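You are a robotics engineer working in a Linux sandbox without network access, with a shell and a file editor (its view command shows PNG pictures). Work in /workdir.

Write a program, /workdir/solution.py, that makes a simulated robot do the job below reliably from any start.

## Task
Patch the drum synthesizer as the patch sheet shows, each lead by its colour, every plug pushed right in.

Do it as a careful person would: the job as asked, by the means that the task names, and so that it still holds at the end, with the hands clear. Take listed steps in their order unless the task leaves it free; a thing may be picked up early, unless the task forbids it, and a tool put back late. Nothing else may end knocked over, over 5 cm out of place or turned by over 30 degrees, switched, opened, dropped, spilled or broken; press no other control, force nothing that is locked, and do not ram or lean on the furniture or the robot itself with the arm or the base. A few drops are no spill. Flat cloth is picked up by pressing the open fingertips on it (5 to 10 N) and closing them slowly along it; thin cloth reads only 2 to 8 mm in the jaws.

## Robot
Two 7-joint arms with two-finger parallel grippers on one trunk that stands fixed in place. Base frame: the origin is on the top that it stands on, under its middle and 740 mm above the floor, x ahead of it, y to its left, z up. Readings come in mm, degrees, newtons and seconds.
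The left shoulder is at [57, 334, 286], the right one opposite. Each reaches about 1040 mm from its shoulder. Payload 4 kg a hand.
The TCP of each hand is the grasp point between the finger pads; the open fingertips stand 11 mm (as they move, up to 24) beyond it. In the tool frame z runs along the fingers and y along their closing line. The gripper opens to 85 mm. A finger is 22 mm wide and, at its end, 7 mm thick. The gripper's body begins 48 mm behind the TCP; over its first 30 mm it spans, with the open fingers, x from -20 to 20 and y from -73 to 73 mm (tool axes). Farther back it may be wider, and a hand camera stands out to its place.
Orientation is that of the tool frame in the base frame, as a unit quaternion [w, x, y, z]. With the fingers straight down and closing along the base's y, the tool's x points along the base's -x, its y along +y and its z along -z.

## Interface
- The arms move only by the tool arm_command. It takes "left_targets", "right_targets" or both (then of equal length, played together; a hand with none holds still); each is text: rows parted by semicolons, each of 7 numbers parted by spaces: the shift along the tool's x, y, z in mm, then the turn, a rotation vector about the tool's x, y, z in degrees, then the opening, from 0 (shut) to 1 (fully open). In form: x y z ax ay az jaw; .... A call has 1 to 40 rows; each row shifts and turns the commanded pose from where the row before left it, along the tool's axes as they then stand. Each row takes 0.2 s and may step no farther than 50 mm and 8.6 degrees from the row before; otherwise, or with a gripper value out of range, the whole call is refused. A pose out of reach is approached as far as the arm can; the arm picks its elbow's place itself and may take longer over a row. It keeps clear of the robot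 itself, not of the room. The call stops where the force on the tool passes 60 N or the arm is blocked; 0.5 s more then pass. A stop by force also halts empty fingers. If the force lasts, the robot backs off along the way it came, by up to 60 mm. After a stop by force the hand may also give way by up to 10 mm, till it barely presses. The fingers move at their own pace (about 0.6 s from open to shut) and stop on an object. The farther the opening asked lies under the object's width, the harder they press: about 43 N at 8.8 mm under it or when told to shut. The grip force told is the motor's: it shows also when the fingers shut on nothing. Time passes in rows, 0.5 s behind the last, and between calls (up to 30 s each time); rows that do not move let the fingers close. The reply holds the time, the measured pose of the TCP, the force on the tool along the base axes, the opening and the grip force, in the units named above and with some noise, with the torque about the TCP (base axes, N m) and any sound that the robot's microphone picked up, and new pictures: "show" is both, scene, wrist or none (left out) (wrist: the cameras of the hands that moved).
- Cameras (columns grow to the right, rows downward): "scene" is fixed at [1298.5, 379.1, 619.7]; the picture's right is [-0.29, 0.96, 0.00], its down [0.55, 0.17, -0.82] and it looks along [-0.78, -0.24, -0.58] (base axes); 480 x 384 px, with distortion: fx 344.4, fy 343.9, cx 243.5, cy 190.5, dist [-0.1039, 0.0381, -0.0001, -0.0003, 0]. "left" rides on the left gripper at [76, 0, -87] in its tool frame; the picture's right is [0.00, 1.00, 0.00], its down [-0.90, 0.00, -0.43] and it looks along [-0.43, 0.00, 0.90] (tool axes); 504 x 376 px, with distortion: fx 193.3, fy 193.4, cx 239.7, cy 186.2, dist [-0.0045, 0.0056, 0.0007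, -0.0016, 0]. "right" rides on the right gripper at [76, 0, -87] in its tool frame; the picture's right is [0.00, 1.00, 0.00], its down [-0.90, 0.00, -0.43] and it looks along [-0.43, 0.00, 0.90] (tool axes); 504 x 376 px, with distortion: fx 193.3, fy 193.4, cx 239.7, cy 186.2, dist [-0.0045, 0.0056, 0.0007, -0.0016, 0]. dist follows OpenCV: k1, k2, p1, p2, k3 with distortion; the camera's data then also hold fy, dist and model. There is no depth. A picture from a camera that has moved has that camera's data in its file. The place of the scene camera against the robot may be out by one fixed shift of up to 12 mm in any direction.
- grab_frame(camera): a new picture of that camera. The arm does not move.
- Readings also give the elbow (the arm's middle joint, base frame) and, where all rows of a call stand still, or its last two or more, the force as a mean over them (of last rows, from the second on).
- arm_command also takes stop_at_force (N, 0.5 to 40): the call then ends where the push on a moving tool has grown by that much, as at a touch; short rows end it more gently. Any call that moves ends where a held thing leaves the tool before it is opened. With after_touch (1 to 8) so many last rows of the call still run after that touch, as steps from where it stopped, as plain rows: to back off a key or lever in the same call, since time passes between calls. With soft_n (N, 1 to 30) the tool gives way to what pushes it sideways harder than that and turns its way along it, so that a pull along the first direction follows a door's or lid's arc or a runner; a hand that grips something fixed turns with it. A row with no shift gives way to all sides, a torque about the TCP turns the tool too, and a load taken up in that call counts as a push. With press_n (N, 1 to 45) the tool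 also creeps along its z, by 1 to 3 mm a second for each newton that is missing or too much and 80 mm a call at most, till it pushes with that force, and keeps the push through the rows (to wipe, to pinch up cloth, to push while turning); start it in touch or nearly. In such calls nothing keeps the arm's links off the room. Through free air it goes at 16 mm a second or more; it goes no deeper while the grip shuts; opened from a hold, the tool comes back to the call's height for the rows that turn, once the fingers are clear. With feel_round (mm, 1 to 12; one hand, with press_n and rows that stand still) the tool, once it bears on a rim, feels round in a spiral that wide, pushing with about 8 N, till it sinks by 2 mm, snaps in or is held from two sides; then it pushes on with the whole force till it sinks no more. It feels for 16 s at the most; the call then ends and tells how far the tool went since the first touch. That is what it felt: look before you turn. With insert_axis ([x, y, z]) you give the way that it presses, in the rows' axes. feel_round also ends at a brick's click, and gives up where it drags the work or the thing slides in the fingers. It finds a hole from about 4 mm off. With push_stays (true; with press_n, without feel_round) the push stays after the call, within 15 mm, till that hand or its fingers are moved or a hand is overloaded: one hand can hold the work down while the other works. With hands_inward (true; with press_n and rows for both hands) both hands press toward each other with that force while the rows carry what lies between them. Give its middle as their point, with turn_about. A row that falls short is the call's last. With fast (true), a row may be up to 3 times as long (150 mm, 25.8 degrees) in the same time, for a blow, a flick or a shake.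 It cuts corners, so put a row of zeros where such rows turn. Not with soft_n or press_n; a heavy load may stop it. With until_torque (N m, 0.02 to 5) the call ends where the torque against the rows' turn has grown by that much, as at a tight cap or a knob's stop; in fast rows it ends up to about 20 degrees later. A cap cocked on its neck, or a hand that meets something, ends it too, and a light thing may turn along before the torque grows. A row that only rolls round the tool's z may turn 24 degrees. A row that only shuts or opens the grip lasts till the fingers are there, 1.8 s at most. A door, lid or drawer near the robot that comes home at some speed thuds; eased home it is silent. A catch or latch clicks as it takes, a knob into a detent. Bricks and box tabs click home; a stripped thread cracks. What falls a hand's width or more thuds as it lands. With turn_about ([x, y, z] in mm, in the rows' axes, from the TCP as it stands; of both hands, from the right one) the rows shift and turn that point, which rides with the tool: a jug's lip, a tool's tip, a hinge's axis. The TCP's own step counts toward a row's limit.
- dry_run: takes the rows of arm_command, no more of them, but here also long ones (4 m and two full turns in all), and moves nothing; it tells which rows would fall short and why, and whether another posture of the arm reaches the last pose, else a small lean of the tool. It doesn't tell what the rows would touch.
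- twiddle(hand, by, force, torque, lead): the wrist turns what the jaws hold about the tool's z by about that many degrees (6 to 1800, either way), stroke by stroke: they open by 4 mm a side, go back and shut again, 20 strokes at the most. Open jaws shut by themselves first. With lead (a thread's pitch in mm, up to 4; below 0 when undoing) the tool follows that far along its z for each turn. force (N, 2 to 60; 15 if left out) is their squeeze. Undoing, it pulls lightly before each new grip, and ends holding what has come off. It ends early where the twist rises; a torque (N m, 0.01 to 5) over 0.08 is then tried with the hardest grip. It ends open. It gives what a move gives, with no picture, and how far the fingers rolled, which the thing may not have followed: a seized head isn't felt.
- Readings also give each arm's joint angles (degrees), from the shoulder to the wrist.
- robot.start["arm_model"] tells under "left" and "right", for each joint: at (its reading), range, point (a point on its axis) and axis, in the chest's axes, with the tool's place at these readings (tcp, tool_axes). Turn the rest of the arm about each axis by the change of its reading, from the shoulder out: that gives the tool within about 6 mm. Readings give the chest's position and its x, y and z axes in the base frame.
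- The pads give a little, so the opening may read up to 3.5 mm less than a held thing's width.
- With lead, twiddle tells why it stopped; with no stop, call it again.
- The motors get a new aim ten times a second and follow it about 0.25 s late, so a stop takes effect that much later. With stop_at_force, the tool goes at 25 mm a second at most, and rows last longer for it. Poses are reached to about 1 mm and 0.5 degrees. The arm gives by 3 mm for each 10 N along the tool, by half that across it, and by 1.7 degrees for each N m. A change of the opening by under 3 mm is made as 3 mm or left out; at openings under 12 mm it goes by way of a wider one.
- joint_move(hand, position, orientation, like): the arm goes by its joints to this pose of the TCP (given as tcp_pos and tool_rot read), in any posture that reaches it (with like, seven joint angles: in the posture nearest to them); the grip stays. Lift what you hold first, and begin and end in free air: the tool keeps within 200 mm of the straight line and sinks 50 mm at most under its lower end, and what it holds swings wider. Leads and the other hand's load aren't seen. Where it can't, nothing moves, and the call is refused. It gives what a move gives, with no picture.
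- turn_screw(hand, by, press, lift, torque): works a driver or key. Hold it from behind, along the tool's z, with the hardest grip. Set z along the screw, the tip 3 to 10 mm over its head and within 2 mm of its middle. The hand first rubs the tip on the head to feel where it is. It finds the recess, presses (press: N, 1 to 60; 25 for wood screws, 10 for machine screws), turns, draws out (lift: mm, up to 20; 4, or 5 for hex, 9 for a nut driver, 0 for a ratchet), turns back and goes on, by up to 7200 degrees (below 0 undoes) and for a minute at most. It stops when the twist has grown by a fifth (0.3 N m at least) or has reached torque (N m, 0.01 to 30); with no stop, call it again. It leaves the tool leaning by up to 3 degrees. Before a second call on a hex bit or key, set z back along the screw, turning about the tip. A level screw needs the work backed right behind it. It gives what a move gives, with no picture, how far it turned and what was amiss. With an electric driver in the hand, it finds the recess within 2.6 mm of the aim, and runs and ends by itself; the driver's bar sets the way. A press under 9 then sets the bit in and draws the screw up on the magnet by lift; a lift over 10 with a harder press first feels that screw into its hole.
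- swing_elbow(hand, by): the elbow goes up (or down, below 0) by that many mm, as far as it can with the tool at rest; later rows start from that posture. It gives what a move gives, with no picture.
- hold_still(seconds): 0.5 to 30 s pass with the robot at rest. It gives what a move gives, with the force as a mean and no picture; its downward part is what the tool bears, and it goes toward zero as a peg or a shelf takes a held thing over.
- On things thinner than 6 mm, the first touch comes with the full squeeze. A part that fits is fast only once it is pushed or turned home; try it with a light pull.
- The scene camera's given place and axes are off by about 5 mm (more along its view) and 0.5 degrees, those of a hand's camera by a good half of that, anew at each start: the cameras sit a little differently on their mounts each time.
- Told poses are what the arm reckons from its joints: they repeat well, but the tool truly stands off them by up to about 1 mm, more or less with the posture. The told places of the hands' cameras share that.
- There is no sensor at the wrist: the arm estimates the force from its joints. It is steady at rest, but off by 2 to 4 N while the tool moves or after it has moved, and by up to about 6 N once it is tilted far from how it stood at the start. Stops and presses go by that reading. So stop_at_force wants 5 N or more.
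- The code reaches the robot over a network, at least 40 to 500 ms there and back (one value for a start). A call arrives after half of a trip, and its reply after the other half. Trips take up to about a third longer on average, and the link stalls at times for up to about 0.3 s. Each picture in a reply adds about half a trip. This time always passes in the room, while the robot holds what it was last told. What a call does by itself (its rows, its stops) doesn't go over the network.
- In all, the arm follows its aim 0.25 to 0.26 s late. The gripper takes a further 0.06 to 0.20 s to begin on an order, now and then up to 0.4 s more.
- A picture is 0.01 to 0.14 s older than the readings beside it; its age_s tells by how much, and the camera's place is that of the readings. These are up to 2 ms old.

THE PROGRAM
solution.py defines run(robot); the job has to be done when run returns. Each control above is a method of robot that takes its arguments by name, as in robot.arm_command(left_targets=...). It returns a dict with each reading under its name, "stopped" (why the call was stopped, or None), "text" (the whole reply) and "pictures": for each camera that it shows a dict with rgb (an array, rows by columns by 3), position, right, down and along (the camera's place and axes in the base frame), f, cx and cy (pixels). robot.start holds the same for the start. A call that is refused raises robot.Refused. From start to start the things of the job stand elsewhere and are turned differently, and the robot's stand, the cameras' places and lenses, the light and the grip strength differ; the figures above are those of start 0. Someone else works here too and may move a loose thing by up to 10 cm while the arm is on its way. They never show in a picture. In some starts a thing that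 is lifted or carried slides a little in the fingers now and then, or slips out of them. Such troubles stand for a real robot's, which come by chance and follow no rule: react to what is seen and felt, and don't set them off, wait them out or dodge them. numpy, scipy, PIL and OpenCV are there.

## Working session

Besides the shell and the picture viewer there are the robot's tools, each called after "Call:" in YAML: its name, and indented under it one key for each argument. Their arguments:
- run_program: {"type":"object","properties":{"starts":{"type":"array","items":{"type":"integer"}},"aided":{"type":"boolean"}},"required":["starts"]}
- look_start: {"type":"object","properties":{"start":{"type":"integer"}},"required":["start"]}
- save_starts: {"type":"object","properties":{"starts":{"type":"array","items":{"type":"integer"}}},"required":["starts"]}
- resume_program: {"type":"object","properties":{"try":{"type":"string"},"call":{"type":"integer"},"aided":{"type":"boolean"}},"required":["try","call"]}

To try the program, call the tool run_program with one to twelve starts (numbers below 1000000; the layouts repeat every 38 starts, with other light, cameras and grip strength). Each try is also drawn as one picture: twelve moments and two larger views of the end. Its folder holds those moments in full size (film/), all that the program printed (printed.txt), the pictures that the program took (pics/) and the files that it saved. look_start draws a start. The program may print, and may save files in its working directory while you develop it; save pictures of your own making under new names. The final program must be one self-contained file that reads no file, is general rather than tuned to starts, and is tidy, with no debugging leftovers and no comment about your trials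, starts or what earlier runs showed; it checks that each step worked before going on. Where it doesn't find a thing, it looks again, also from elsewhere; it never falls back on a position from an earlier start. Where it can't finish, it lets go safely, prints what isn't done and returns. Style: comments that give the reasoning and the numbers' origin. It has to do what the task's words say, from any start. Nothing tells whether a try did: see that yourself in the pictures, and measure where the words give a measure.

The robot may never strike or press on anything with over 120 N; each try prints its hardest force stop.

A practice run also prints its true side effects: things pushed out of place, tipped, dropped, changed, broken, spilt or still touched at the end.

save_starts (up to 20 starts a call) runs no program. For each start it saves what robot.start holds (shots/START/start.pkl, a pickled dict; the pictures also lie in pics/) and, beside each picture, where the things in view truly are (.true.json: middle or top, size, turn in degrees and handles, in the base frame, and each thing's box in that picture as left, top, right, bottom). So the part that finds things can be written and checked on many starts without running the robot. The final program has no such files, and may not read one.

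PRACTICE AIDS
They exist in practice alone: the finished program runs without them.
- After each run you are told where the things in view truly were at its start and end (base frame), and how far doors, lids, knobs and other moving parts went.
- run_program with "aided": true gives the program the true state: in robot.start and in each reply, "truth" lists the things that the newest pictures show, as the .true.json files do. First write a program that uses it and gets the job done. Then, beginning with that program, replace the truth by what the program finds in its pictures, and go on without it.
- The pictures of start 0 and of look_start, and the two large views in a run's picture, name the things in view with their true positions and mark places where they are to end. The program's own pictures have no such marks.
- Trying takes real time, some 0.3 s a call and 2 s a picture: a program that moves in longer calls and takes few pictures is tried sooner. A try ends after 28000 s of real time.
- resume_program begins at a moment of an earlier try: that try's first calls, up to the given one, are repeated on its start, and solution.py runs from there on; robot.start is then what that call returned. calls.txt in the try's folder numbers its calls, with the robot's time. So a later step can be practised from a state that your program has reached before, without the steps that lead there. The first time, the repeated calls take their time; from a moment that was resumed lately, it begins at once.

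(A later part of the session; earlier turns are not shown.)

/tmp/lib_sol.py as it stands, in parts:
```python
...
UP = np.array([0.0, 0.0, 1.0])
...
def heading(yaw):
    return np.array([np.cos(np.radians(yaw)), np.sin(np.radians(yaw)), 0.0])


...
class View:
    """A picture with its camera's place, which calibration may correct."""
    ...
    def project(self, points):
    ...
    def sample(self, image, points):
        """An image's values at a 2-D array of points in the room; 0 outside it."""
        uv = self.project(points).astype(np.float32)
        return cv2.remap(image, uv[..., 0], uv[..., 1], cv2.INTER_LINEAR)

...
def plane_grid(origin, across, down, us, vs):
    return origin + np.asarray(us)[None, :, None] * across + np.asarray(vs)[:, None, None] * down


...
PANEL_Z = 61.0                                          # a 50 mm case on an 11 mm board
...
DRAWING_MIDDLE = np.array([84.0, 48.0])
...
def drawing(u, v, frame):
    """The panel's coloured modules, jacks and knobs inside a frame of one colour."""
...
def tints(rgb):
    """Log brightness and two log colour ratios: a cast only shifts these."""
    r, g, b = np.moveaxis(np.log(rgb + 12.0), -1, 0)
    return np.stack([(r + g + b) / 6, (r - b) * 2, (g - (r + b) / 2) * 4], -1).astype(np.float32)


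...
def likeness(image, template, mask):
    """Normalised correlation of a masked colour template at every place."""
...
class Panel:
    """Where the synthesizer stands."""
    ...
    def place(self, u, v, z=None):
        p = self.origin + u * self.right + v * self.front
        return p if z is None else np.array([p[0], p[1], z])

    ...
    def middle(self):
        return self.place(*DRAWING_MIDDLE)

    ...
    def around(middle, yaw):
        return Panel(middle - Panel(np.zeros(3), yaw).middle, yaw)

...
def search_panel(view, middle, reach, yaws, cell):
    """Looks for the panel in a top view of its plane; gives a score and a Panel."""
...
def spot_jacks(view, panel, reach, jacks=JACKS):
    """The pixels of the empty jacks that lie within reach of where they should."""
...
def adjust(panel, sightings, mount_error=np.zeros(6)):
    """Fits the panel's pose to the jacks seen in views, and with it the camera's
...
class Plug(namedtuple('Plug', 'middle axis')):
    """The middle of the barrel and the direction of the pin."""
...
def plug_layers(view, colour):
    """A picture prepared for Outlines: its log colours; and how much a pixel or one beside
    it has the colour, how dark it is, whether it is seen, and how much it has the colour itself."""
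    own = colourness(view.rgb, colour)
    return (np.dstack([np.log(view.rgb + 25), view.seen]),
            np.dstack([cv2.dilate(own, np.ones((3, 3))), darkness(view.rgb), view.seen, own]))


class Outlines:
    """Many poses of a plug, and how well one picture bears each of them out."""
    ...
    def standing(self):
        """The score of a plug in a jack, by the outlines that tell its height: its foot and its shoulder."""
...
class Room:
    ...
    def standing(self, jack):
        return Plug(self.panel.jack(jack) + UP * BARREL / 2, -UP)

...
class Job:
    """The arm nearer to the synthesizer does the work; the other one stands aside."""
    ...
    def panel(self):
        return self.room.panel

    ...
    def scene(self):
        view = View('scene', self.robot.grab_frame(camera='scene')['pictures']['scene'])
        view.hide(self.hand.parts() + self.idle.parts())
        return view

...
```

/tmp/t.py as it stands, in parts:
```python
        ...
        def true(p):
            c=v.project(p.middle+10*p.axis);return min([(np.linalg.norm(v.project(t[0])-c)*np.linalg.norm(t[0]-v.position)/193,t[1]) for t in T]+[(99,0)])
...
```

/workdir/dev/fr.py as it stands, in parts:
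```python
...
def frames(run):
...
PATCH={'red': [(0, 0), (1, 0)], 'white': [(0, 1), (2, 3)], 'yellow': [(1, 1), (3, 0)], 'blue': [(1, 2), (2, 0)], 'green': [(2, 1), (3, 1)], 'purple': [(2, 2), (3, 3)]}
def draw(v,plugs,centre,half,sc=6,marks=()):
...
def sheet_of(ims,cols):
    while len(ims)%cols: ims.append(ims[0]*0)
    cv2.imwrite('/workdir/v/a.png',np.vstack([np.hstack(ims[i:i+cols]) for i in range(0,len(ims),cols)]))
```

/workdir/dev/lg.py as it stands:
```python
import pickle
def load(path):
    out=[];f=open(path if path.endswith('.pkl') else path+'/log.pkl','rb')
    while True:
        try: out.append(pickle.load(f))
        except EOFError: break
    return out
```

View /workdir/runs/035_start1035/film.png

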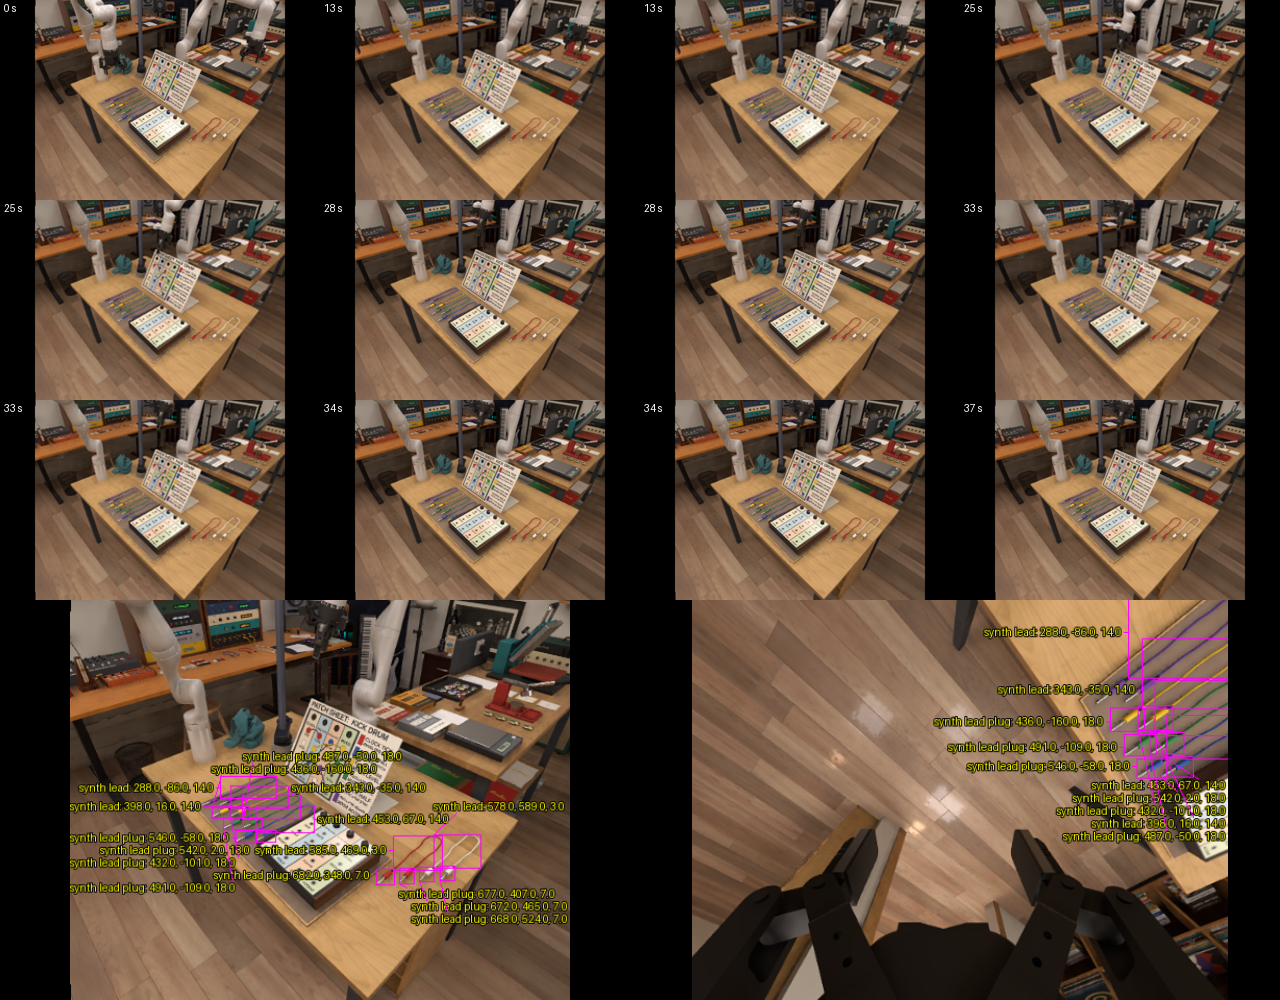

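```bash
cd /workdir/dev; cat > t_1035.py <<'E'
from off import *
d='/workdir/runs/035_start1035/pics/'
def pic(f):
    p=json.load(open(d+f+'.json'));p['rgb']=cv2.imread(d+f+'.png')[:,:,::-1].copy();return p
ims=[]
for f in('000_scene','011_scene','017_scene'):
    v=View('scene',pic(f));s,p=search_panel(v,(500,0),600,range(0,360,4),4);print(f,s,p.middle,p.yaw)
    s2,p2=search_panel(v,(620,180),60,range(0,360,4),4);print('   near truth',s2,p2.middle,p2.yaw)
    im=cv2.resize(v.rgb[:,:,::-1].astype(np.uint8),None,fx=2,fy=2,interpolation=cv2.INTER_CUBIC)
    for q,c in((p,(255,0,255)),(p2,(0,255,0))):
        cv2.polylines(im,[np.int32(v.project([q.place(*x) for x in((-28,-68),(196,-68),(196,164),(-28,164))])*2)],True,c,1)
    ims.append(im)
cv2.imwrite('/workdir/v/a.png',np.hstack(ims[:2]))
E
python t_1035.py; ls ../shots | wc -l; ls ../shots | tr '\n' ' '; ls *.py
```

```text
000_scene 0.4440042 [147.9 143.3  61. ] 76
   near truth 0.42624715 [645.9 148.1  61. ] 44
011_scene 0.57480884 [646.  148.8  61. ] 44
   near truth 0.5748111 [646.  148.8  61. ] 44
017_scene 0.56673557 [646.  146.5  61. ] 44
   near truth 0.56673986 [646.  146.5  61. ] 44
38
0 1 10 11 12 13 14 15 16 17 18 19 2 20 21 22 23 24 25 26 27 28 29 3 30 31 32 33 34 35 36 37 4 5 6 7 8 9 armgap.py
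base0.py
calls.py
down.py
down2.py
e1.py
e2.py
e3.py
e4.py
e5.py
elbow.py
exp.py
f2.py
feas.py
film.py
fp.py
fr.py
geo.py
h2.py
h3.py
h4.py
h5.py
handpic.py
held.py
hp.py
i3.py
ins.py
j1.py
j2.py
j3.py
j4.py
j5.py
j6.py
j7.py
k1.py
lay.py
lg.py
lim.py
mkaim.py
mkfind.py
mkheld.py
mkins.py
mkseat.py
mkstate.py
mock.py
near.py
off.py
old_arm.py
pics.py
pp.py
rec.py
s1.py
s2.py
scn.py
seat.py
second.py
show.py
sub.py
t_1035.py
t_fp.py
t_fp2.py
t_held.py
t_held2.py
t_hue.py
t_lie.py
t_miss.py
t_perch.py
t_perch2.py
t_perch3.py
t_plug.py
t_track.py
tk.py
traps.py
unused.py
why.py
x1.py
```

View /workdir/v/a.png

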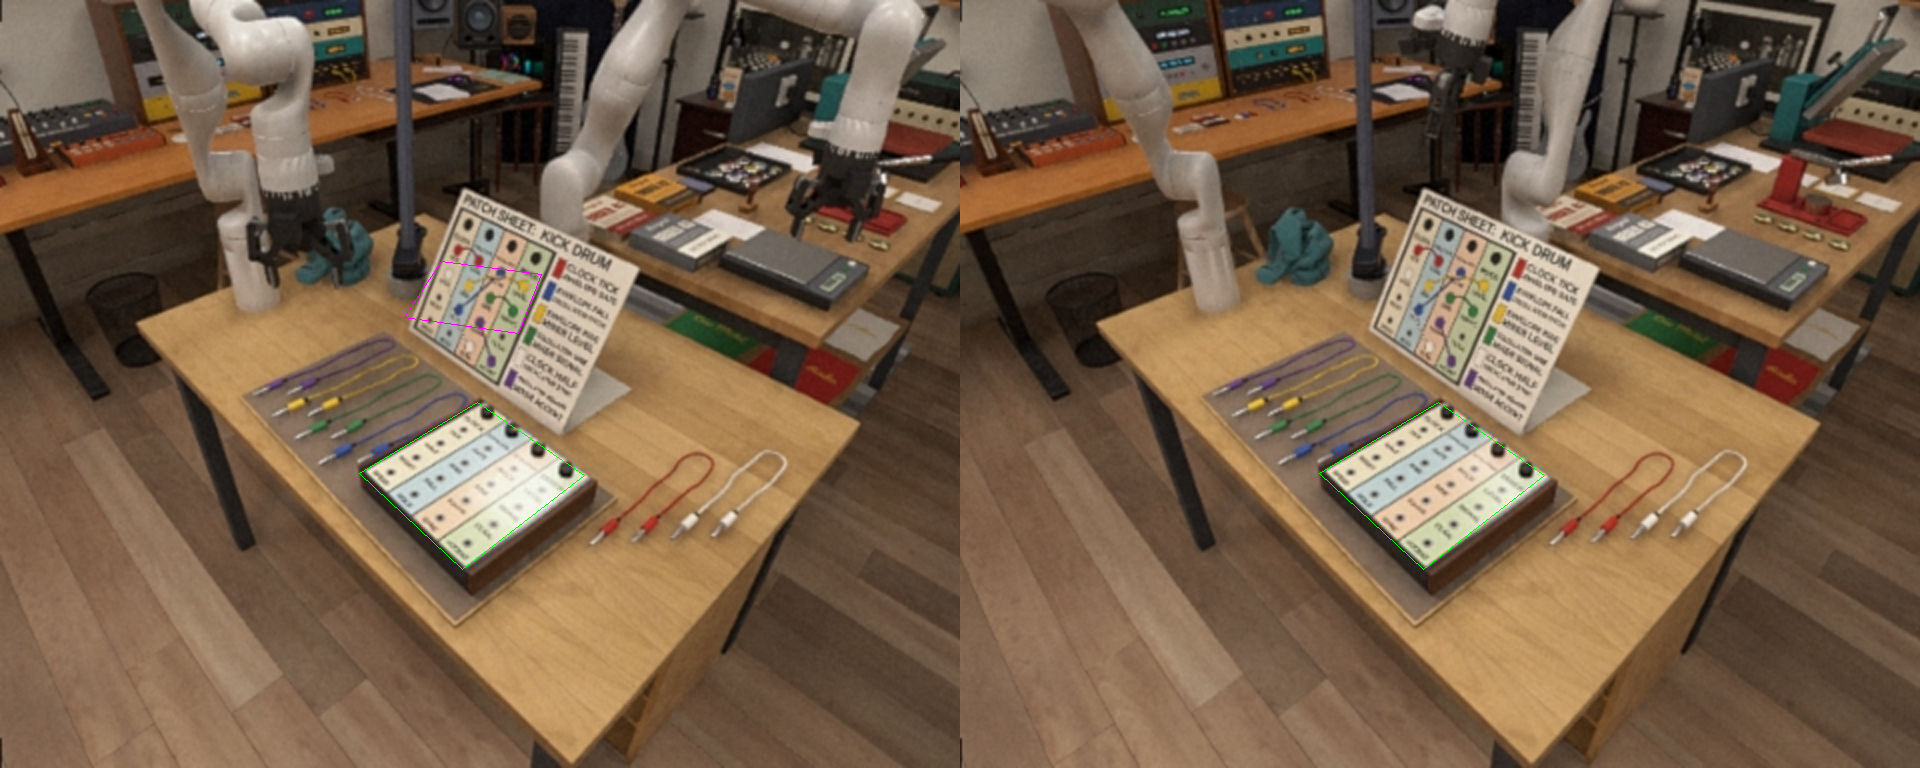

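```bash
cd /workdir/dev; cat > t_end.py <<'E'
from fr import *
import sys
ims=[]
for run in sys.argv[1:]:
    G,view,room,C=frames(run);j=Job.__new__(Job);j.room=room;room.seated={k:c for c,J in PATCH.items() for k in J}
    V=[view(i) for i in G[-4:]]
    any(map(j.follow_panel,V));rises=np.arange(-1,9.1,.5);out=[]
    S=[(v,k) for v in V if (k:=spot_jacks(v,room.panel,4))];room.panel=adjust(room.panel,S)[0]
    for jack in PATCH['purple']:
        pl=Plug(room.standing(jack).middle+np.outer(rises,UP),np.tile(-UP,(len(rises),1)))
        sc=sum(Outlines(v,plug_layers(v,'purple'),pl).standing() for v in V);out.append((float(rises[sc.argmax()]),round(float(sc.max()),1)))
        best=sorted(V,key=lambda v:-Outlines(v,plug_layers(v,'purple'),pl).standing().max())[:2]
        for v in best:
            im=draw(v,[],room.standing(jack).middle,26,4,[room.panel.jack(jack)]);cv2.putText(im,run[-4:],(130,18),0,0.6,(255,255,255),2);ims.append(im)
    print(run,out)
sheet_of(ims,8)
E
python t_end.py 035_start10{26,27,28,29,30,31,32,33,34,36,37}
```

```text
035_start1026 [(1.5, 3.2), (0.5, 3.4)]
035_start1027 [(0.0, 4.0), (-0.5, 4.6)]
035_start1028 [(0.5, 3.3), (0.0, 4.0)]
035_start1029 [(1.0, 2.6), (0.0, 3.0)]
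035_start1030 [(0.0, 3.9), (0.0, 3.8)]
035_start1031 [(1.5, 2.7), (0.0, 3.4)]
035_start1032 [(1.5, 3.2), (0.0, 2.8)]
035_start1033 [(0.0, 3.6), (0.0, 3.5)]
035_start1034 [(0.5, 3.0), (0.0, 4.0)]
035_start1036 [(0.5, 3.3), (-0.5, 4.3)]
035_start1037 [(0.5, 3.5), (-0.5, 4.0)]
```

View /workdir/v/a.png

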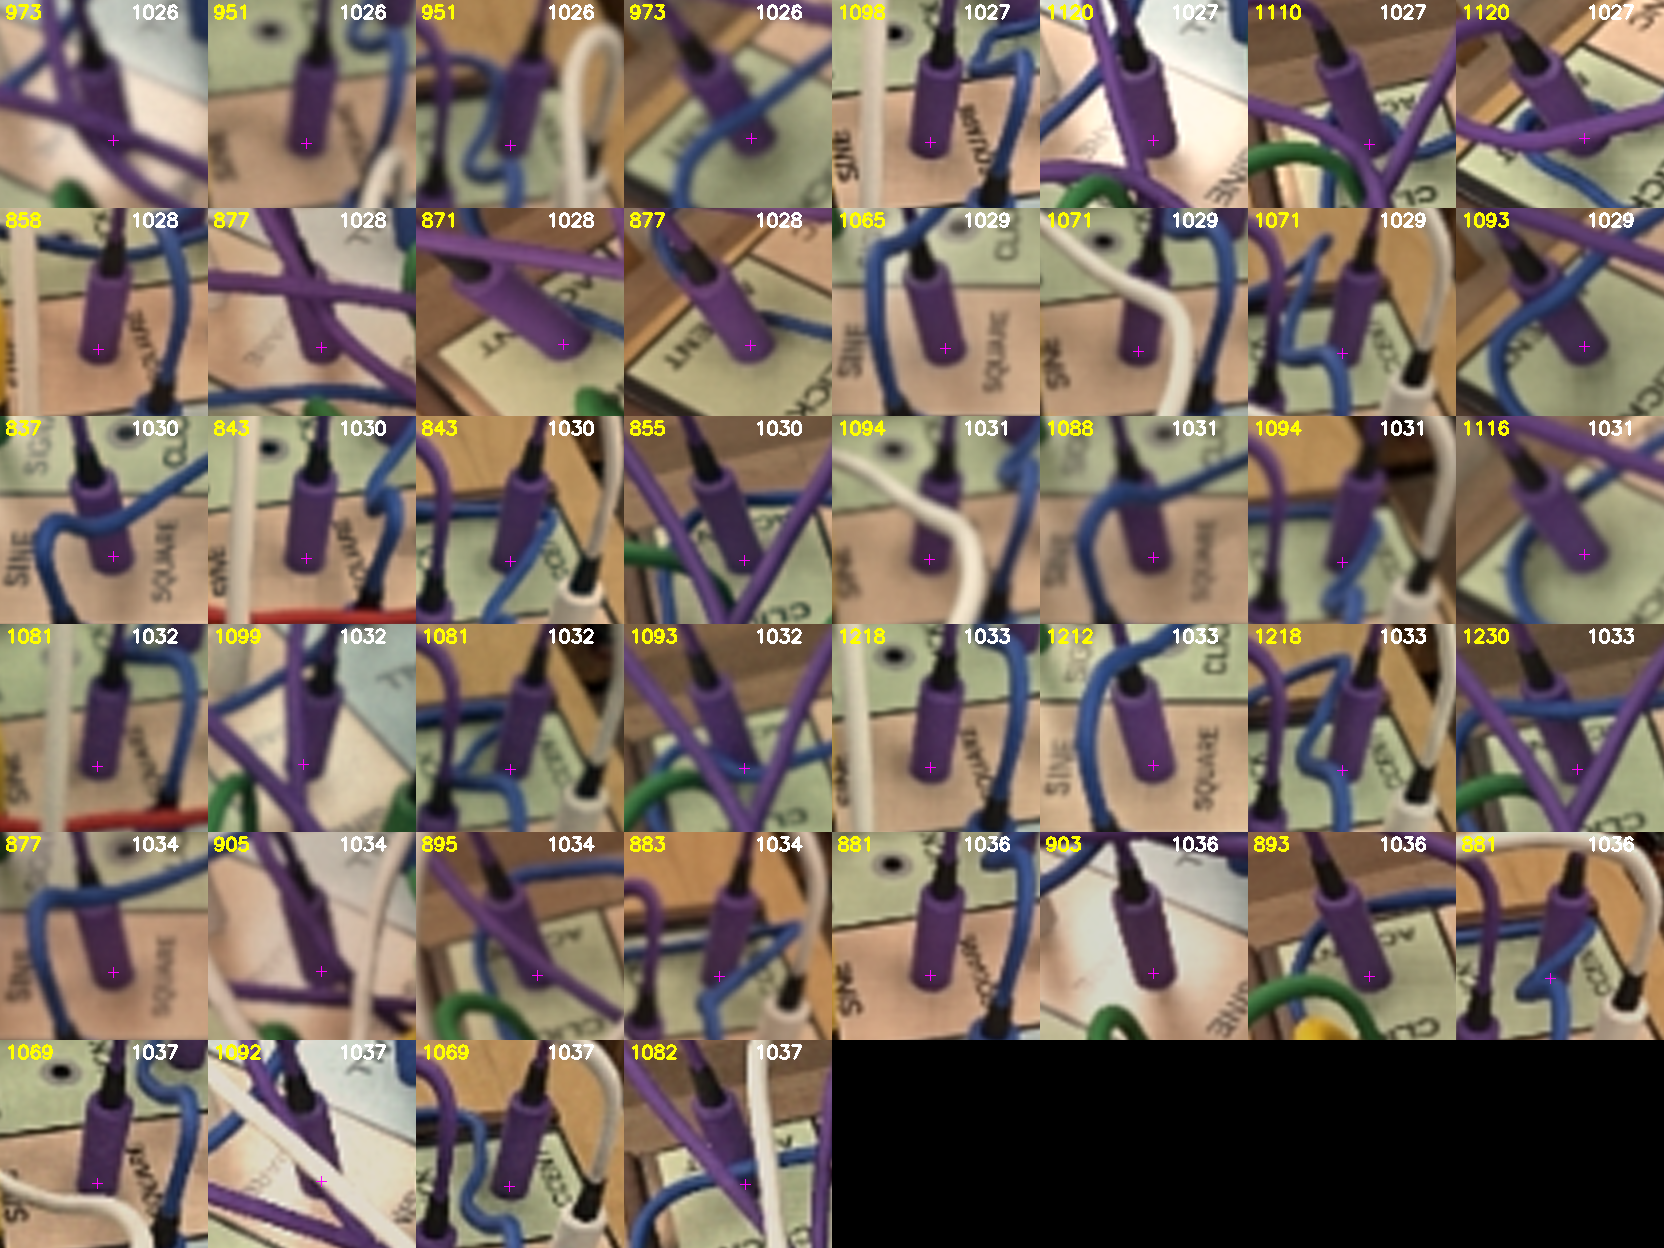

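Call:
save_starts:
  starts: [2000,2001,2002,2003,2004,2005,2006,2007,2008,2009,2010,2011,2012,2013,2014,2015,2016,2017,2018,2019]

```text
shots/2000: start.pkl, pics/000_scene.true.json, pics/000_right.true.json, pics/000_left.true.json
shots/2001: start.pkl, pics/000_scene.true.json, pics/000_right.true.json, pics/000_left.true.json
shots/2002: start.pkl, pics/000_scene.true.json, pics/000_right.true.json, pics/000_left.true.json
shots/2003: start.pkl, pics/000_scene.true.json, pics/000_right.true.json, pics/000_left.true.json
shots/2004: start.pkl, pics/000_scene.true.json, pics/000_right.true.json, pics/000_left.true.json
shots/2005: start.pkl, pics/000_scene.true.json, pics/000_right.true.json, pics/000_left.true.json
shots/2006: start.pkl, pics/000_scene.true.json, pics/000_right.true.json, pics/000_left.true.json
shots/2007: start.pkl, pics/000_scene.true.json, pics/000_right.true.json, pics/000_left.true.json
shots/2008: start.pkl, pics/000_scene.true.json, pics/000_right.true.json, pics/000_left.true.json
shots/2009: start.pkl, pics/000_scene.true.json, pics/000_right.true.json, pics/000_left.true.json
shots/2010: start.pkl, pics/000_scene.true.json, pics/000_right.true.json, pics/000_left.true.json
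shots/2011: start.pkl, pics/000_scene.true.json, pics/000_right.true.json, pics/000_left.true.json
shots/2012: start.pkl, pics/000_scene.true.json, pics/000_right.true.json, pics/000_left.true.json
shots/2013: start.pkl, pics/000_scene.true.json, pics/000_right.true.json, pics/000_left.true.json
shots/2014: start.pkl, pics/000_scene.true.json, pics/000_right.true.json, pics/000_left.true.json
shots/2015: start.pkl, pics/000_scene.true.json, pics/000_right.true.json, pics/000_left.true.json
shots/2016: start.pkl, pics/000_scene.true.json, pics/000_right.true.json, pics/000_left.true.json
shots/2017: start.pkl, pics/000_scene.true.json, pics/000_right.true.json, pics/000_left.true.json
shots/2018: start.pkl, pics/000_scene.true.json, pics/000_right.true.json, pics/000_left.true.json
shots/2019: start.pkl, pics/000_scene.true.json, pics/000_right.true.json, pics/000_left.true.json
```

```bash
cd /workdir/dev; cat > t_scene.py <<'E'
from off import *
import os,sys
def pic(f):
    p=json.load(open(f[:-3]+'json'));p['rgb']=cv2.imread(f)[:,:,::-1].copy();return p
F={}
for f in sorted(glob.glob('/workdir/shots/*/pics/*scene.png')): F[int(f.split('/')[3])]=f
for f in sorted(glob.glob('/workdir/runs/*_start*/pics/000_scene.png')):
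    m=f.split('/')[3].split('start')[1]
    if m.isdigit(): F.setdefault(int(m),f)
def cands(view,middle=(500,0),reach=600,yaws=range(0,360,4),cell=4):
    n = int(175 / cell)
    span = np.arange(-int(reach / cell) - n, int(reach / cell) + n + 1) * cell
    grid = plane_grid(np.array([*middle[:2], PANEL_Z]), heading(0), heading(90), span, span)
    image = tints(view.sample(view.rgb, grid));seen = view.sample(view.seen, grid) > 0.5
    image[~seen] = image[seen].mean(0)
    offsets = plane_grid(np.zeros(3), heading(0), heading(90), *[np.arange(-n, n + 1) * cell] * 2);S=[]
    for yaw in yaws:
        right, front = heading(yaw), heading(yaw - 90)
        template, mask = drawing(offsets @ right + DRAWING_MIDDLE[0], offsets @ front + DRAWING_MIDDLE[1], 50)
        S.append(likeness(image, tints(cv2.GaussianBlur(template, (0, 0), 0.8)), mask))
    s,a=np.max(S,0),np.argmax(S,0);out=[]
    for k in range(4):
        j,i=np.unravel_index(s.argmax(),s.shape);out.append((float(s[j,i]),grid[n+j,n+i],yaws[a[j,i]]));s[max(j-25,0):j+25,max(i-25,0):i+25]=-1
    return out
if __name__=='__main__':
    R={}
    for n in sorted(F)[int(sys.argv[1])::2]: R[n]=cands(View('scene',pic(F[n])))
    pickle.dump(R,open(f'/tmp/cands{sys.argv[1]}.pkl','wb'));print(len(R))
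E
export OMP_NUM_THREADS=1; time (timeout 560 python t_scene.py 0 & timeout 560 python t_scene.py 1; wait); python - <<'E'
import pickle,numpy as np
R={**pickle.load(open('/tmp/cands0.pkl','rb')),**pickle.load(open('/tmp/cands1.pkl','rb'))};O=[]
for n,C in R.items():
    t=[c for c in C if np.linalg.norm(c[1][:2]-(625,150))<70];f=[c for c in C if c not in t] if not t else [c for c in C if c is not t[0]]
    O.append((round(t[0][0]-f[0][0],2) if t else -9,n,round(t[0][0],2) if t else 0,round(f[0][0],2),f[0][1][:2].tolist(),f[0][2]))
for o in sorted(O)[:14]: print(o)
print(np.percentile([o[2] for o in O],[0,10,50,100]),np.percentile([o[3] for o in O],[0,50,90,100]))
E
```

```text
52
52
(-9, 19, 0, 0.75, [492.0, 320.0], 92)
(-9, 57, 0, 0.76, [508.0, 332.0], 92)
(-9, 2006, 0, 0.46, [392.00000000000006, 560.0], 12)
(-9, 2012, 0, 0.49, [-100.0, 24.0], 92)
(-9, 2013, 0, 0.78, [556.0, 128.0], 44)
(-0.29, 1063, 0.44, 0.73, [552.0, 124.0], 44)
(-0.02, 1035, 0.43, 0.44, [148.0, 144.0], 76)
(0.08, 23, 0.67, 0.58, [-96.0, 28.0], 96)
(0.1, 4, 0.57, 0.48, [688.0, 208.0], 44)
(0.11, 31, 0.58, 0.48, [156.0, 104.0], 72)
(0.12, 61, 0.67, 0.55, [-100.0, 4.0], 96)
(0.13, 0, 0.56, 0.44, [56.000000000000036, 540.0], 136)
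(0.14, 3, 0.62, 0.48, [108.00000000000001, 144.0], 72)
(0.14, 35, 0.62, 0.48, [868.0, 600.0], 248)
[0.    0.62  0.755 0.8  ] [0.44  0.48  0.517 0.78 ]
real	1m24.233s
user	2m43.841s
sys	0m1.910s
```

```bash
cd /workdir/dev; cat > t_scene2.py <<'E'
from t_scene import *
R={**pickle.load(open('/tmp/cands0.pkl','rb')),**pickle.load(open('/tmp/cands1.pkl','rb'))};ims=[]
for n in map(int,sys.argv[1:]):
    v=View('scene',pic(F[n]));im=cv2.resize(v.rgb[:,:,::-1].astype(np.uint8),None,fx=1.4,fy=1.4,interpolation=cv2.INTER_CUBIC)
    for s,m,y in R[n]:
        q=Panel.around(m,y);P=np.int32(v.project([q.place(*x) for x in((-28,-68),(196,-68),(196,164),(-28,164))])*1.4)
        cv2.polylines(im,[P],True,(255,0,255),1);cv2.putText(im,'%.2f'%s,tuple(P[0].tolist()),0,.5,(0,255,0),2)
    cv2.putText(im,str(n),(5,20),0,.7,(0,255,255),2);ims.append(im)
cv2.imwrite('/workdir/v/a.png',np.vstack([np.hstack(ims[:3]),np.hstack(ims[3:6])]))
E
python t_scene2.py 19 2006 2012 23 4 0
```

```text
(no output)
```

View /workdir/v/a.png

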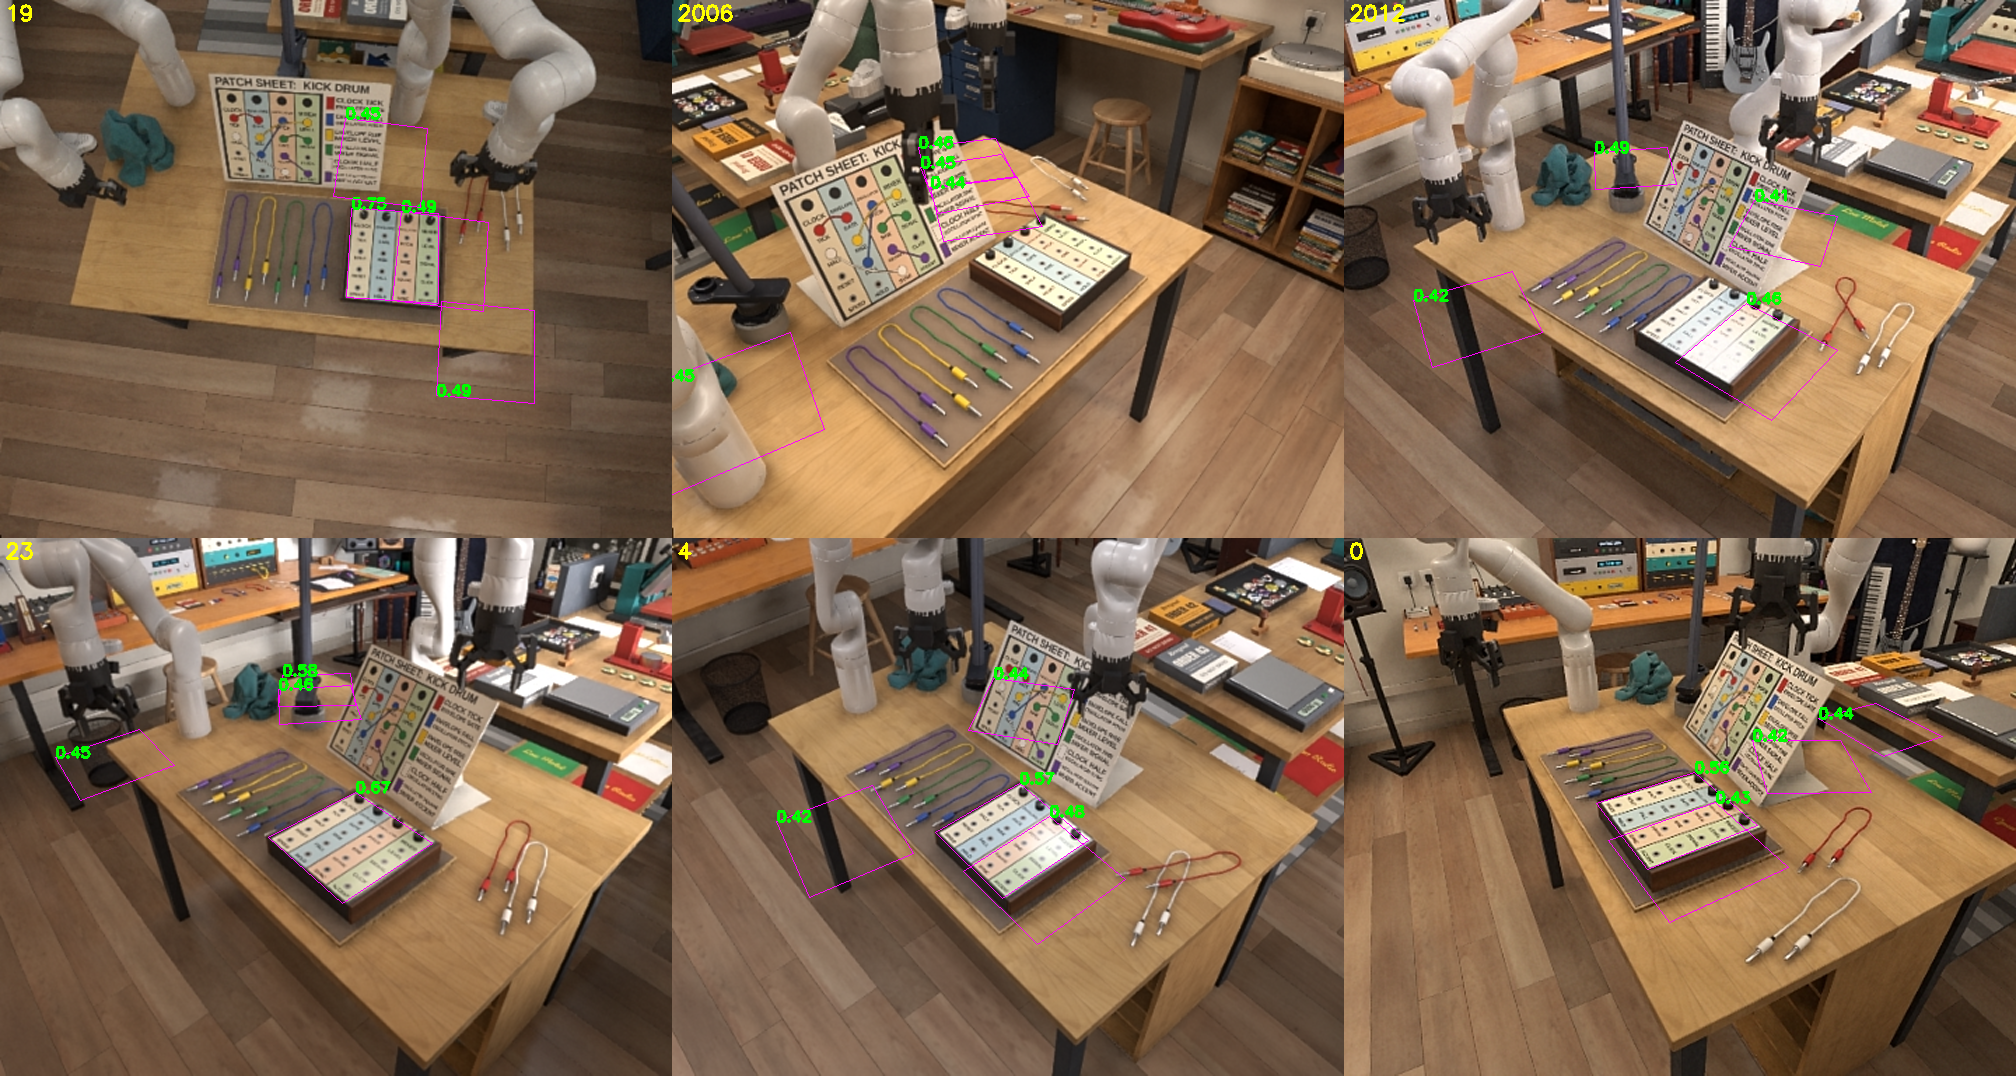

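Call:
save_starts:
  starts: [2020,2021,2022,2023,2024,2025,2026,2027,2028,2029,2030,2031,2032,2033,2034,2035,2036,2037,2038,2039]

```text
shots/2020: start.pkl, pics/000_scene.true.json, pics/000_right.true.json, pics/000_left.true.json
shots/2021: start.pkl, pics/000_scene.true.json, pics/000_right.true.json, pics/000_left.true.json
shots/2022: start.pkl, pics/000_scene.true.json, pics/000_right.true.json, pics/000_left.true.json
shots/2023: start.pkl, pics/000_scene.true.json, pics/000_right.true.json, pics/000_left.true.json
shots/2024: start.pkl, pics/000_scene.true.json, pics/000_right.true.json, pics/000_left.true.json
shots/2025: start.pkl, pics/000_scene.true.json, pics/000_right.true.json, pics/000_left.true.json
shots/2026: start.pkl, pics/000_scene.true.json, pics/000_right.true.json, pics/000_left.true.json
shots/2027: start.pkl, pics/000_scene.true.json, pics/000_right.true.json, pics/000_left.true.json
shots/2028: start.pkl, pics/000_scene.true.json, pics/000_right.true.json, pics/000_left.true.json
shots/2029: start.pkl, pics/000_scene.true.json, pics/000_right.true.json, pics/000_left.true.json
shots/2030: start.pkl, pics/000_scene.true.json, pics/000_right.true.json, pics/000_left.true.json
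shots/2031: start.pkl, pics/000_scene.true.json, pics/000_right.true.json, pics/000_left.true.json
shots/2032: start.pkl, pics/000_scene.true.json, pics/000_right.true.json, pics/000_left.true.json
shots/2033: start.pkl, pics/000_scene.true.json, pics/000_right.true.json, pics/000_left.true.json
shots/2034: start.pkl, pics/000_scene.true.json, pics/000_right.true.json, pics/000_left.true.json
shots/2035: start.pkl, pics/000_scene.true.json, pics/000_right.true.json, pics/000_left.true.json
shots/2036: start.pkl, pics/000_scene.true.json, pics/000_right.true.json, pics/000_left.true.json
start 2037: the simulator could not run this start; take another
shots/2038: start.pkl, pics/000_scene.true.json, pics/000_right.true.json, pics/000_left.true.json
shots/2039: start.pkl, pics/000_scene.true.json, pics/000_right.true.json, pics/000_left.true.json
```

Call:
save_starts:
  starts: [2040,2041,2042,2043,2044,2045,2046,2047,2048,2049,2050,2051,2052,2053,2054,2055,2056,2057,2058,2059]

```text
shots/2040: start.pkl, pics/000_scene.true.json, pics/000_right.true.json, pics/000_left.true.json
shots/2041: start.pkl, pics/000_scene.true.json, pics/000_right.true.json, pics/000_left.true.json
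shots/2042: start.pkl, pics/000_scene.true.json, pics/000_right.true.json, pics/000_left.true.json
shots/2043: start.pkl, pics/000_scene.true.json, pics/000_right.true.json, pics/000_left.true.json
shots/2044: start.pkl, pics/000_scene.true.json, pics/000_right.true.json, pics/000_left.true.json
shots/2045: start.pkl, pics/000_scene.true.json, pics/000_right.true.json, pics/000_left.true.json
shots/2046: start.pkl, pics/000_scene.true.json, pics/000_right.true.json, pics/000_left.true.json
shots/2047: start.pkl, pics/000_scene.true.json, pics/000_right.true.json, pics/000_left.true.json
shots/2048: start.pkl, pics/000_scene.true.json, pics/000_right.true.json, pics/000_left.true.json
shots/2049: start.pkl, pics/000_scene.true.json, pics/000_right.true.json, pics/000_left.true.json
shots/2050: start.pkl, pics/000_scene.true.json, pics/000_right.true.json, pics/000_left.true.json
shots/2051: start.pkl, pics/000_scene.true.json, pics/000_right.true.json, pics/000_left.true.json
shots/2052: start.pkl, pics/000_scene.true.json, pics/000_right.true.json, pics/000_left.true.json
shots/2053: start.pkl, pics/000_scene.true.json, pics/000_right.true.json, pics/000_left.true.json
shots/2054: start.pkl, pics/000_scene.true.json, pics/000_right.true.json, pics/000_left.true.json
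shots/2055: start.pkl, pics/000_scene.true.json, pics/000_right.true.json, pics/000_left.true.json
shots/2056: start.pkl, pics/000_scene.true.json, pics/000_right.true.json, pics/000_left.true.json
shots/2057: start.pkl, pics/000_scene.true.json, pics/000_right.true.json, pics/000_left.true.json
shots/2058: start.pkl, pics/000_scene.true.json, pics/000_right.true.json, pics/000_left.true.json
shots/2059: start.pkl, pics/000_scene.true.json, pics/000_right.true.json, pics/000_left.true.json
```

Call:
save_starts:
  starts: [2060,2061,2062,2063,2064,2065,2066,2067,2068,2069,2070,2071,2072,2073,2074,2075,2076,2077,2078,2079]

```text
shots/2060: start.pkl, pics/000_scene.true.json, pics/000_right.true.json, pics/000_left.true.json
shots/2061: start.pkl, pics/000_scene.true.json, pics/000_right.true.json, pics/000_left.true.json
shots/2062: start.pkl, pics/000_scene.true.json, pics/000_right.true.json, pics/000_left.true.json
shots/2063: start.pkl, pics/000_scene.true.json, pics/000_right.true.json, pics/000_left.true.json
shots/2064: start.pkl, pics/000_scene.true.json, pics/000_right.true.json, pics/000_left.true.json
shots/2065: start.pkl, pics/000_scene.true.json, pics/000_right.true.json, pics/000_left.true.json
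shots/2066: start.pkl, pics/000_scene.true.json, pics/000_right.true.json, pics/000_left.true.json
shots/2067: start.pkl, pics/000_scene.true.json, pics/000_right.true.json, pics/000_left.true.json
shots/2068: start.pkl, pics/000_scene.true.json, pics/000_right.true.json, pics/000_left.true.json
shots/2069: start.pkl, pics/000_scene.true.json, pics/000_right.true.json, pics/000_left.true.json
shots/2070: start.pkl, pics/000_scene.true.json, pics/000_right.true.json, pics/000_left.true.json
shots/2071: start.pkl, pics/000_scene.true.json, pics/000_right.true.json, pics/000_left.true.json
shots/2072: start.pkl, pics/000_scene.true.json, pics/000_right.true.json, pics/000_left.true.json
shots/2073: start.pkl, pics/000_scene.true.json, pics/000_right.true.json, pics/000_left.true.json
shots/2074: start.pkl, pics/000_scene.true.json, pics/000_right.true.json, pics/000_left.true.json
shots/2075: start.pkl, pics/000_scene.true.json, pics/000_right.true.json, pics/000_left.true.json
shots/2076: start.pkl, pics/000_scene.true.json, pics/000_right.true.json, pics/000_left.true.json
shots/2077: start.pkl, pics/000_scene.true.json, pics/000_right.true.json, pics/000_left.true.json
shots/2078: start.pkl, pics/000_scene.true.json, pics/000_right.true.json, pics/000_left.true.json
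shots/2079: start.pkl, pics/000_scene.true.json, pics/000_right.true.json, pics/000_left.true.json
```

Call:
save_starts:
  starts: [2080,2081,2082,2083,2084,2085,2086,2087,2088,2089,2090,2091,2092,2093,2094,2095,2096,2097,2098,2099]

```text
shots/2080: start.pkl, pics/000_scene.true.json, pics/000_right.true.json, pics/000_left.true.json
shots/2081: start.pkl, pics/000_scene.true.json, pics/000_right.true.json, pics/000_left.true.json
shots/2082: start.pkl, pics/000_scene.true.json, pics/000_right.true.json, pics/000_left.true.json
shots/2083: start.pkl, pics/000_scene.true.json, pics/000_right.true.json, pics/000_left.true.json
shots/2084: start.pkl, pics/000_scene.true.json, pics/000_right.true.json, pics/000_left.true.json
shots/2085: start.pkl, pics/000_scene.true.json, pics/000_right.true.json, pics/000_left.true.json
shots/2086: start.pkl, pics/000_scene.true.json, pics/000_right.true.json, pics/000_left.true.json
shots/2087: start.pkl, pics/000_scene.true.json, pics/000_right.true.json, pics/000_left.true.json
shots/2088: start.pkl, pics/000_scene.true.json, pics/000_right.true.json, pics/000_left.true.json
shots/2089: start.pkl, pics/000_scene.true.json, pics/000_right.true.json, pics/000_left.true.json
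shots/2090: start.pkl, pics/000_scene.true.json, pics/000_right.true.json, pics/000_left.true.json
shots/2091: start.pkl, pics/000_scene.true.json, pics/000_right.true.json, pics/000_left.true.json
shots/2092: start.pkl, pics/000_scene.true.json, pics/000_right.true.json, pics/000_left.true.json
shots/2093: start.pkl, pics/000_scene.true.json, pics/000_right.true.json, pics/000_left.true.json
shots/2094: start.pkl, pics/000_scene.true.json, pics/000_right.true.json, pics/000_left.true.json
shots/2095: start.pkl, pics/000_scene.true.json, pics/000_right.true.json, pics/000_left.true.json
shots/2096: start.pkl, pics/000_scene.true.json, pics/000_right.true.json, pics/000_left.true.json
shots/2097: start.pkl, pics/000_scene.true.json, pics/000_right.true.json, pics/000_left.true.json
shots/2098: start.pkl, pics/000_scene.true.json, pics/000_right.true.json, pics/000_left.true.json
shots/2099: start.pkl, pics/000_scene.true.json, pics/000_right.true.json, pics/000_left.true.json
```

```bash
cd /workdir/dev; cat > t_scene3.py <<'E'
from t_scene import *
def variants(view,middle=(500,0),reach=600,yaws=range(0,360,4),cell=4):
    n = int(175 / cell)
    span = np.arange(-int(reach / cell) - n, int(reach / cell) + n + 1) * cell
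    grid = plane_grid(np.array([*middle[:2], PANEL_Z]), heading(0), heading(90), span, span)
    image = tints(view.sample(view.rgb, grid));seen = view.sample(view.seen, grid) > 0.5
    image[~seen] = image[seen].mean(0)
    offsets = plane_grid(np.zeros(3), heading(0), heading(90), *[np.arange(-n, n + 1) * cell] * 2);S={k:[] for k in 'cb'}
    for yaw in yaws:
        right, front = heading(yaw), heading(yaw - 90)
        template, mask = drawing(offsets @ right + DRAWING_MIDDLE[0], offsets @ front + DRAWING_MIDDLE[1], 50)
        t=tints(cv2.GaussianBlur(template, (0, 0), 0.8))
        S['c'].append(likeness(image, t, mask));S['b'].append(likeness(image[...,:1]*2, t[...,:1]*2, mask))
    S={k:np.array(v) for k,v in S.items()};S['m']=(S['c']+S['b'])/2;res={}
    for key,X in S.items():
        s,a=X.max(0),X.argmax(0);out=[]
        for k in range(4):
            j,i=np.unravel_index(s.argmax(),s.shape);out.append((float(s[j,i]),grid[n+j,n+i],yaws[a[j,i]]));s[max(j-10,0):j+10,max(i-10,0):i+10]=-1
        res[key]=out
    return res
if __name__=='__main__':
    R={}
    for n in sorted(F)[int(sys.argv[1])::2]: R[n]=variants(View('scene',pic(F[n])))
    pickle.dump(R,open(f'/tmp/var{sys.argv[1]}.pkl','wb'));print(len(R))
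E
cat > t_scene4.py <<'E'
import pickle,numpy as np
R={**pickle.load(open('/tmp/var0.pkl','rb')),**pickle.load(open('/tmp/var1.pkl','rb'))}
T={}
for n,r in R.items():
    if r['c'][0][0]>T.get(n%38,(0,))[0]: T[n%38]=r['c'][0]
pickle.dump(T,open('/tmp/paneltruth.pkl','wb'))
for key in R[0]:
    O=[]
    for n,r in R.items():
        good=lambda c:np.linalg.norm(c[1]-T[n%38][1])<30 and abs((c[2]-T[n%38][2]+180)%360-180)<=8
        t=[c[0] for c in r[key] if good(c)];f=[c for c in r[key] if not good(c)]
        O.append((round(t[0]-f[0][0],2) if t else -9,n,round(t[0],2) if t else 0,round(f[0][0],2)))
    print(key,sorted(O)[:12]);print('  true',np.percentile([o[2] for o in O],[0,5,50,100]),'false',np.percentile([o[3] for o in O],[0,50,95,100]))
E
export OMP_NUM_THREADS=1; time (timeout 570 python t_scene3.py 0 & timeout 570 python t_scene3.py 1; wait); python t_scene4.py
```

```text
91
92
c [(-9, 6, 0, 0.76), (-9, 9, 0, 0.76), (-9, 25, 0, 0.78), (-9, 378, 0, 0.71), (-9, 1032, 0, 0.8), (-9, 1035, 0, 0.44), (-9, 1062, 0, 0.74), (-9, 2006, 0, 0.46), (-9, 2012, 0, 0.49), (-9, 2023, 0, 0.6), (-9, 2025, 0, 0.73), (-9, 2026, 0, 0.59)]
  true [0.   0.   0.75 0.81] false [0.44  0.49  0.589 0.8  ]
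b [(-9, 6, 0, 0.88), (-9, 9, 0, 0.86), (-9, 25, 0, 0.85), (-9, 378, 0, 0.8), (-9, 1032, 0, 0.85), (-9, 1035, 0, 0.82), (-9, 1062, 0, 0.77), (-9, 2023, 0, 0.8), (-9, 2025, 0, 0.79), (-9, 2026, 0, 0.77), (-9, 2087, 0, 0.78), (0.04, 2000, 0.7, 0.66)]
  true [0.   0.   0.82 0.89] false [0.47 0.59 0.77 0.88]
m [(-9, 6, 0, 0.82), (-9, 25, 0, 0.81), (-9, 378, 0, 0.75), (-9, 1032, 0, 0.83), (-9, 1035, 0, 0.59), (-9, 1062, 0, 0.75), (-9, 2023, 0, 0.67), (-9, 2025, 0, 0.76), (-9, 2026, 0, 0.68), (-9, 2087, 0, 0.77), (-0.44, 9, 0.37, 0.81), (0.19, 2012, 0.57, 0.38)]
  true [0.    0.037 0.78  0.84 ] false [0.37  0.43  0.662 0.83 ]
real	3m6.804s
user	5m58.883s
sys	0m6.820s
```

```bash
cd /workdir/dev; cat > t_scene4.py <<'E'
import pickle,numpy as np,json,os
R={**pickle.load(open('/tmp/var0.pkl','rb')),**pickle.load(open('/tmp/var1.pkl','rb'))}
T={n:r['m'][0] for n,r in R.items()}
for key in R[0]:
    O=[]
    for n,r in R.items():
        good=lambda c:np.linalg.norm(c[1]-T[n][1])<30 and abs((c[2]-T[n][2]+180)%360-180)<=8
        t=[c[0] for c in r[key] if good(c)];f=[c for c in r[key] if not good(c)]
        O.append((round(t[0]-f[0][0],2) if t else -9,n,round(t[0],2) if t else 0,round(f[0][0],2)))
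    print(key,sorted(O)[:12]);print('  true',np.percentile([o[2] for o in O],[0,5,50,100]),'false',np.percentile([o[3] for o in O],[0,50,95,100]))
L=[]
for n,(s,m,y) in T.items():
    f=f'/workdir/shots/{n}/pics/000_scene.true.json'
    if os.path.exists(f):
        J=json.load(open(f));J=J if isinstance(J,list) else J['things']
        P=np.array([t['middle'] for t in J if t['name'].endswith('lead') and t['middle'][2]>12]);c,s_=np.cos(np.radians(y)),np.sin(np.radians(y));d=P[:,:2]-m[:2]
        L.append((n,*sorted(zip(d@(c,s_),d@(s_,-c)))[-1]))
L=np.array(L);print(np.percentile(L[:,1:],[0,5,50,95,100],axis=0).round())
A=np.array([[*m[:2],y] for s,m,y in T.values()]);print(np.percentile(A,[0,2,50,98,100],axis=0));print([(n,m[:2].round().tolist(),y) for n,(s,m,y) in T.items() if abs(y-44)>8 or np.linalg.norm(m[:2]-(615,145))>70])
E
python t_scene4.py
```

```text
c [(-9, 2006, 0, 0.46), (-9, 2012, 0, 0.49), (-0.02, 1035, 0.43, 0.44), (0.08, 4, 0.57, 0.49), (0.08, 23, 0.67, 0.58), (0.1, 1037, 0.62, 0.51), (0.11, 0, 0.56, 0.46), (0.11, 31, 0.58, 0.48), (0.12, 61, 0.67, 0.55), (0.12, 2026, 0.59, 0.47), (0.14, 3, 0.62, 0.48), (0.14, 35, 0.62, 0.48)]
  true [0.   0.62 0.75 0.81] false [0.44  0.49  0.529 0.58 ]
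b [(0.04, 2000, 0.7, 0.66), (0.07, 2049, 0.74, 0.67), (0.08, 2060, 0.72, 0.63), (0.09, 2069, 0.8, 0.71), (0.1, 1037, 0.75, 0.66), (0.1, 2010, 0.78, 0.68), (0.1, 2095, 0.75, 0.65), (0.11, 5, 0.79, 0.68), (0.11, 2035, 0.77, 0.66), (0.12, 4, 0.8, 0.68), (0.12, 61, 0.79, 0.67), (0.12, 1033, 0.81, 0.7)]
  true [0.7  0.75 0.82 0.89] false [0.47 0.59 0.68 0.71]
m [(0.17, 1035, 0.59, 0.42), (0.19, 2012, 0.57, 0.38), (0.2, 2006, 0.58, 0.39), (0.22, 4, 0.67, 0.44), (0.23, 2060, 0.65, 0.42), (0.24, 3, 0.7, 0.46), (0.24, 2069, 0.73, 0.49), (0.25, 0, 0.64, 0.39), (0.26, 5, 0.76, 0.5), (0.26, 2074, 0.77, 0.51), (0.27, 35, 0.7, 0.43), (0.27, 61, 0.71, 0.44)]
  true [0.57 0.69 0.78 0.84] false [0.37  0.42  0.499 0.52 ]Traceback (most recent call last):
  File "/workdir/dev/t_scene4.py", line 16, in <module>
    P=np.array([t['middle'] for t in J if t['name'].endswith('lead') and t['middle'][2]>12]);c,s_=np.cos(np.radians(y)),np.sin(np.radians(y));d=P[:,:2]-m[:2]
                                                                         ~^^^^^^^^^^
KeyError: 'middle'
```

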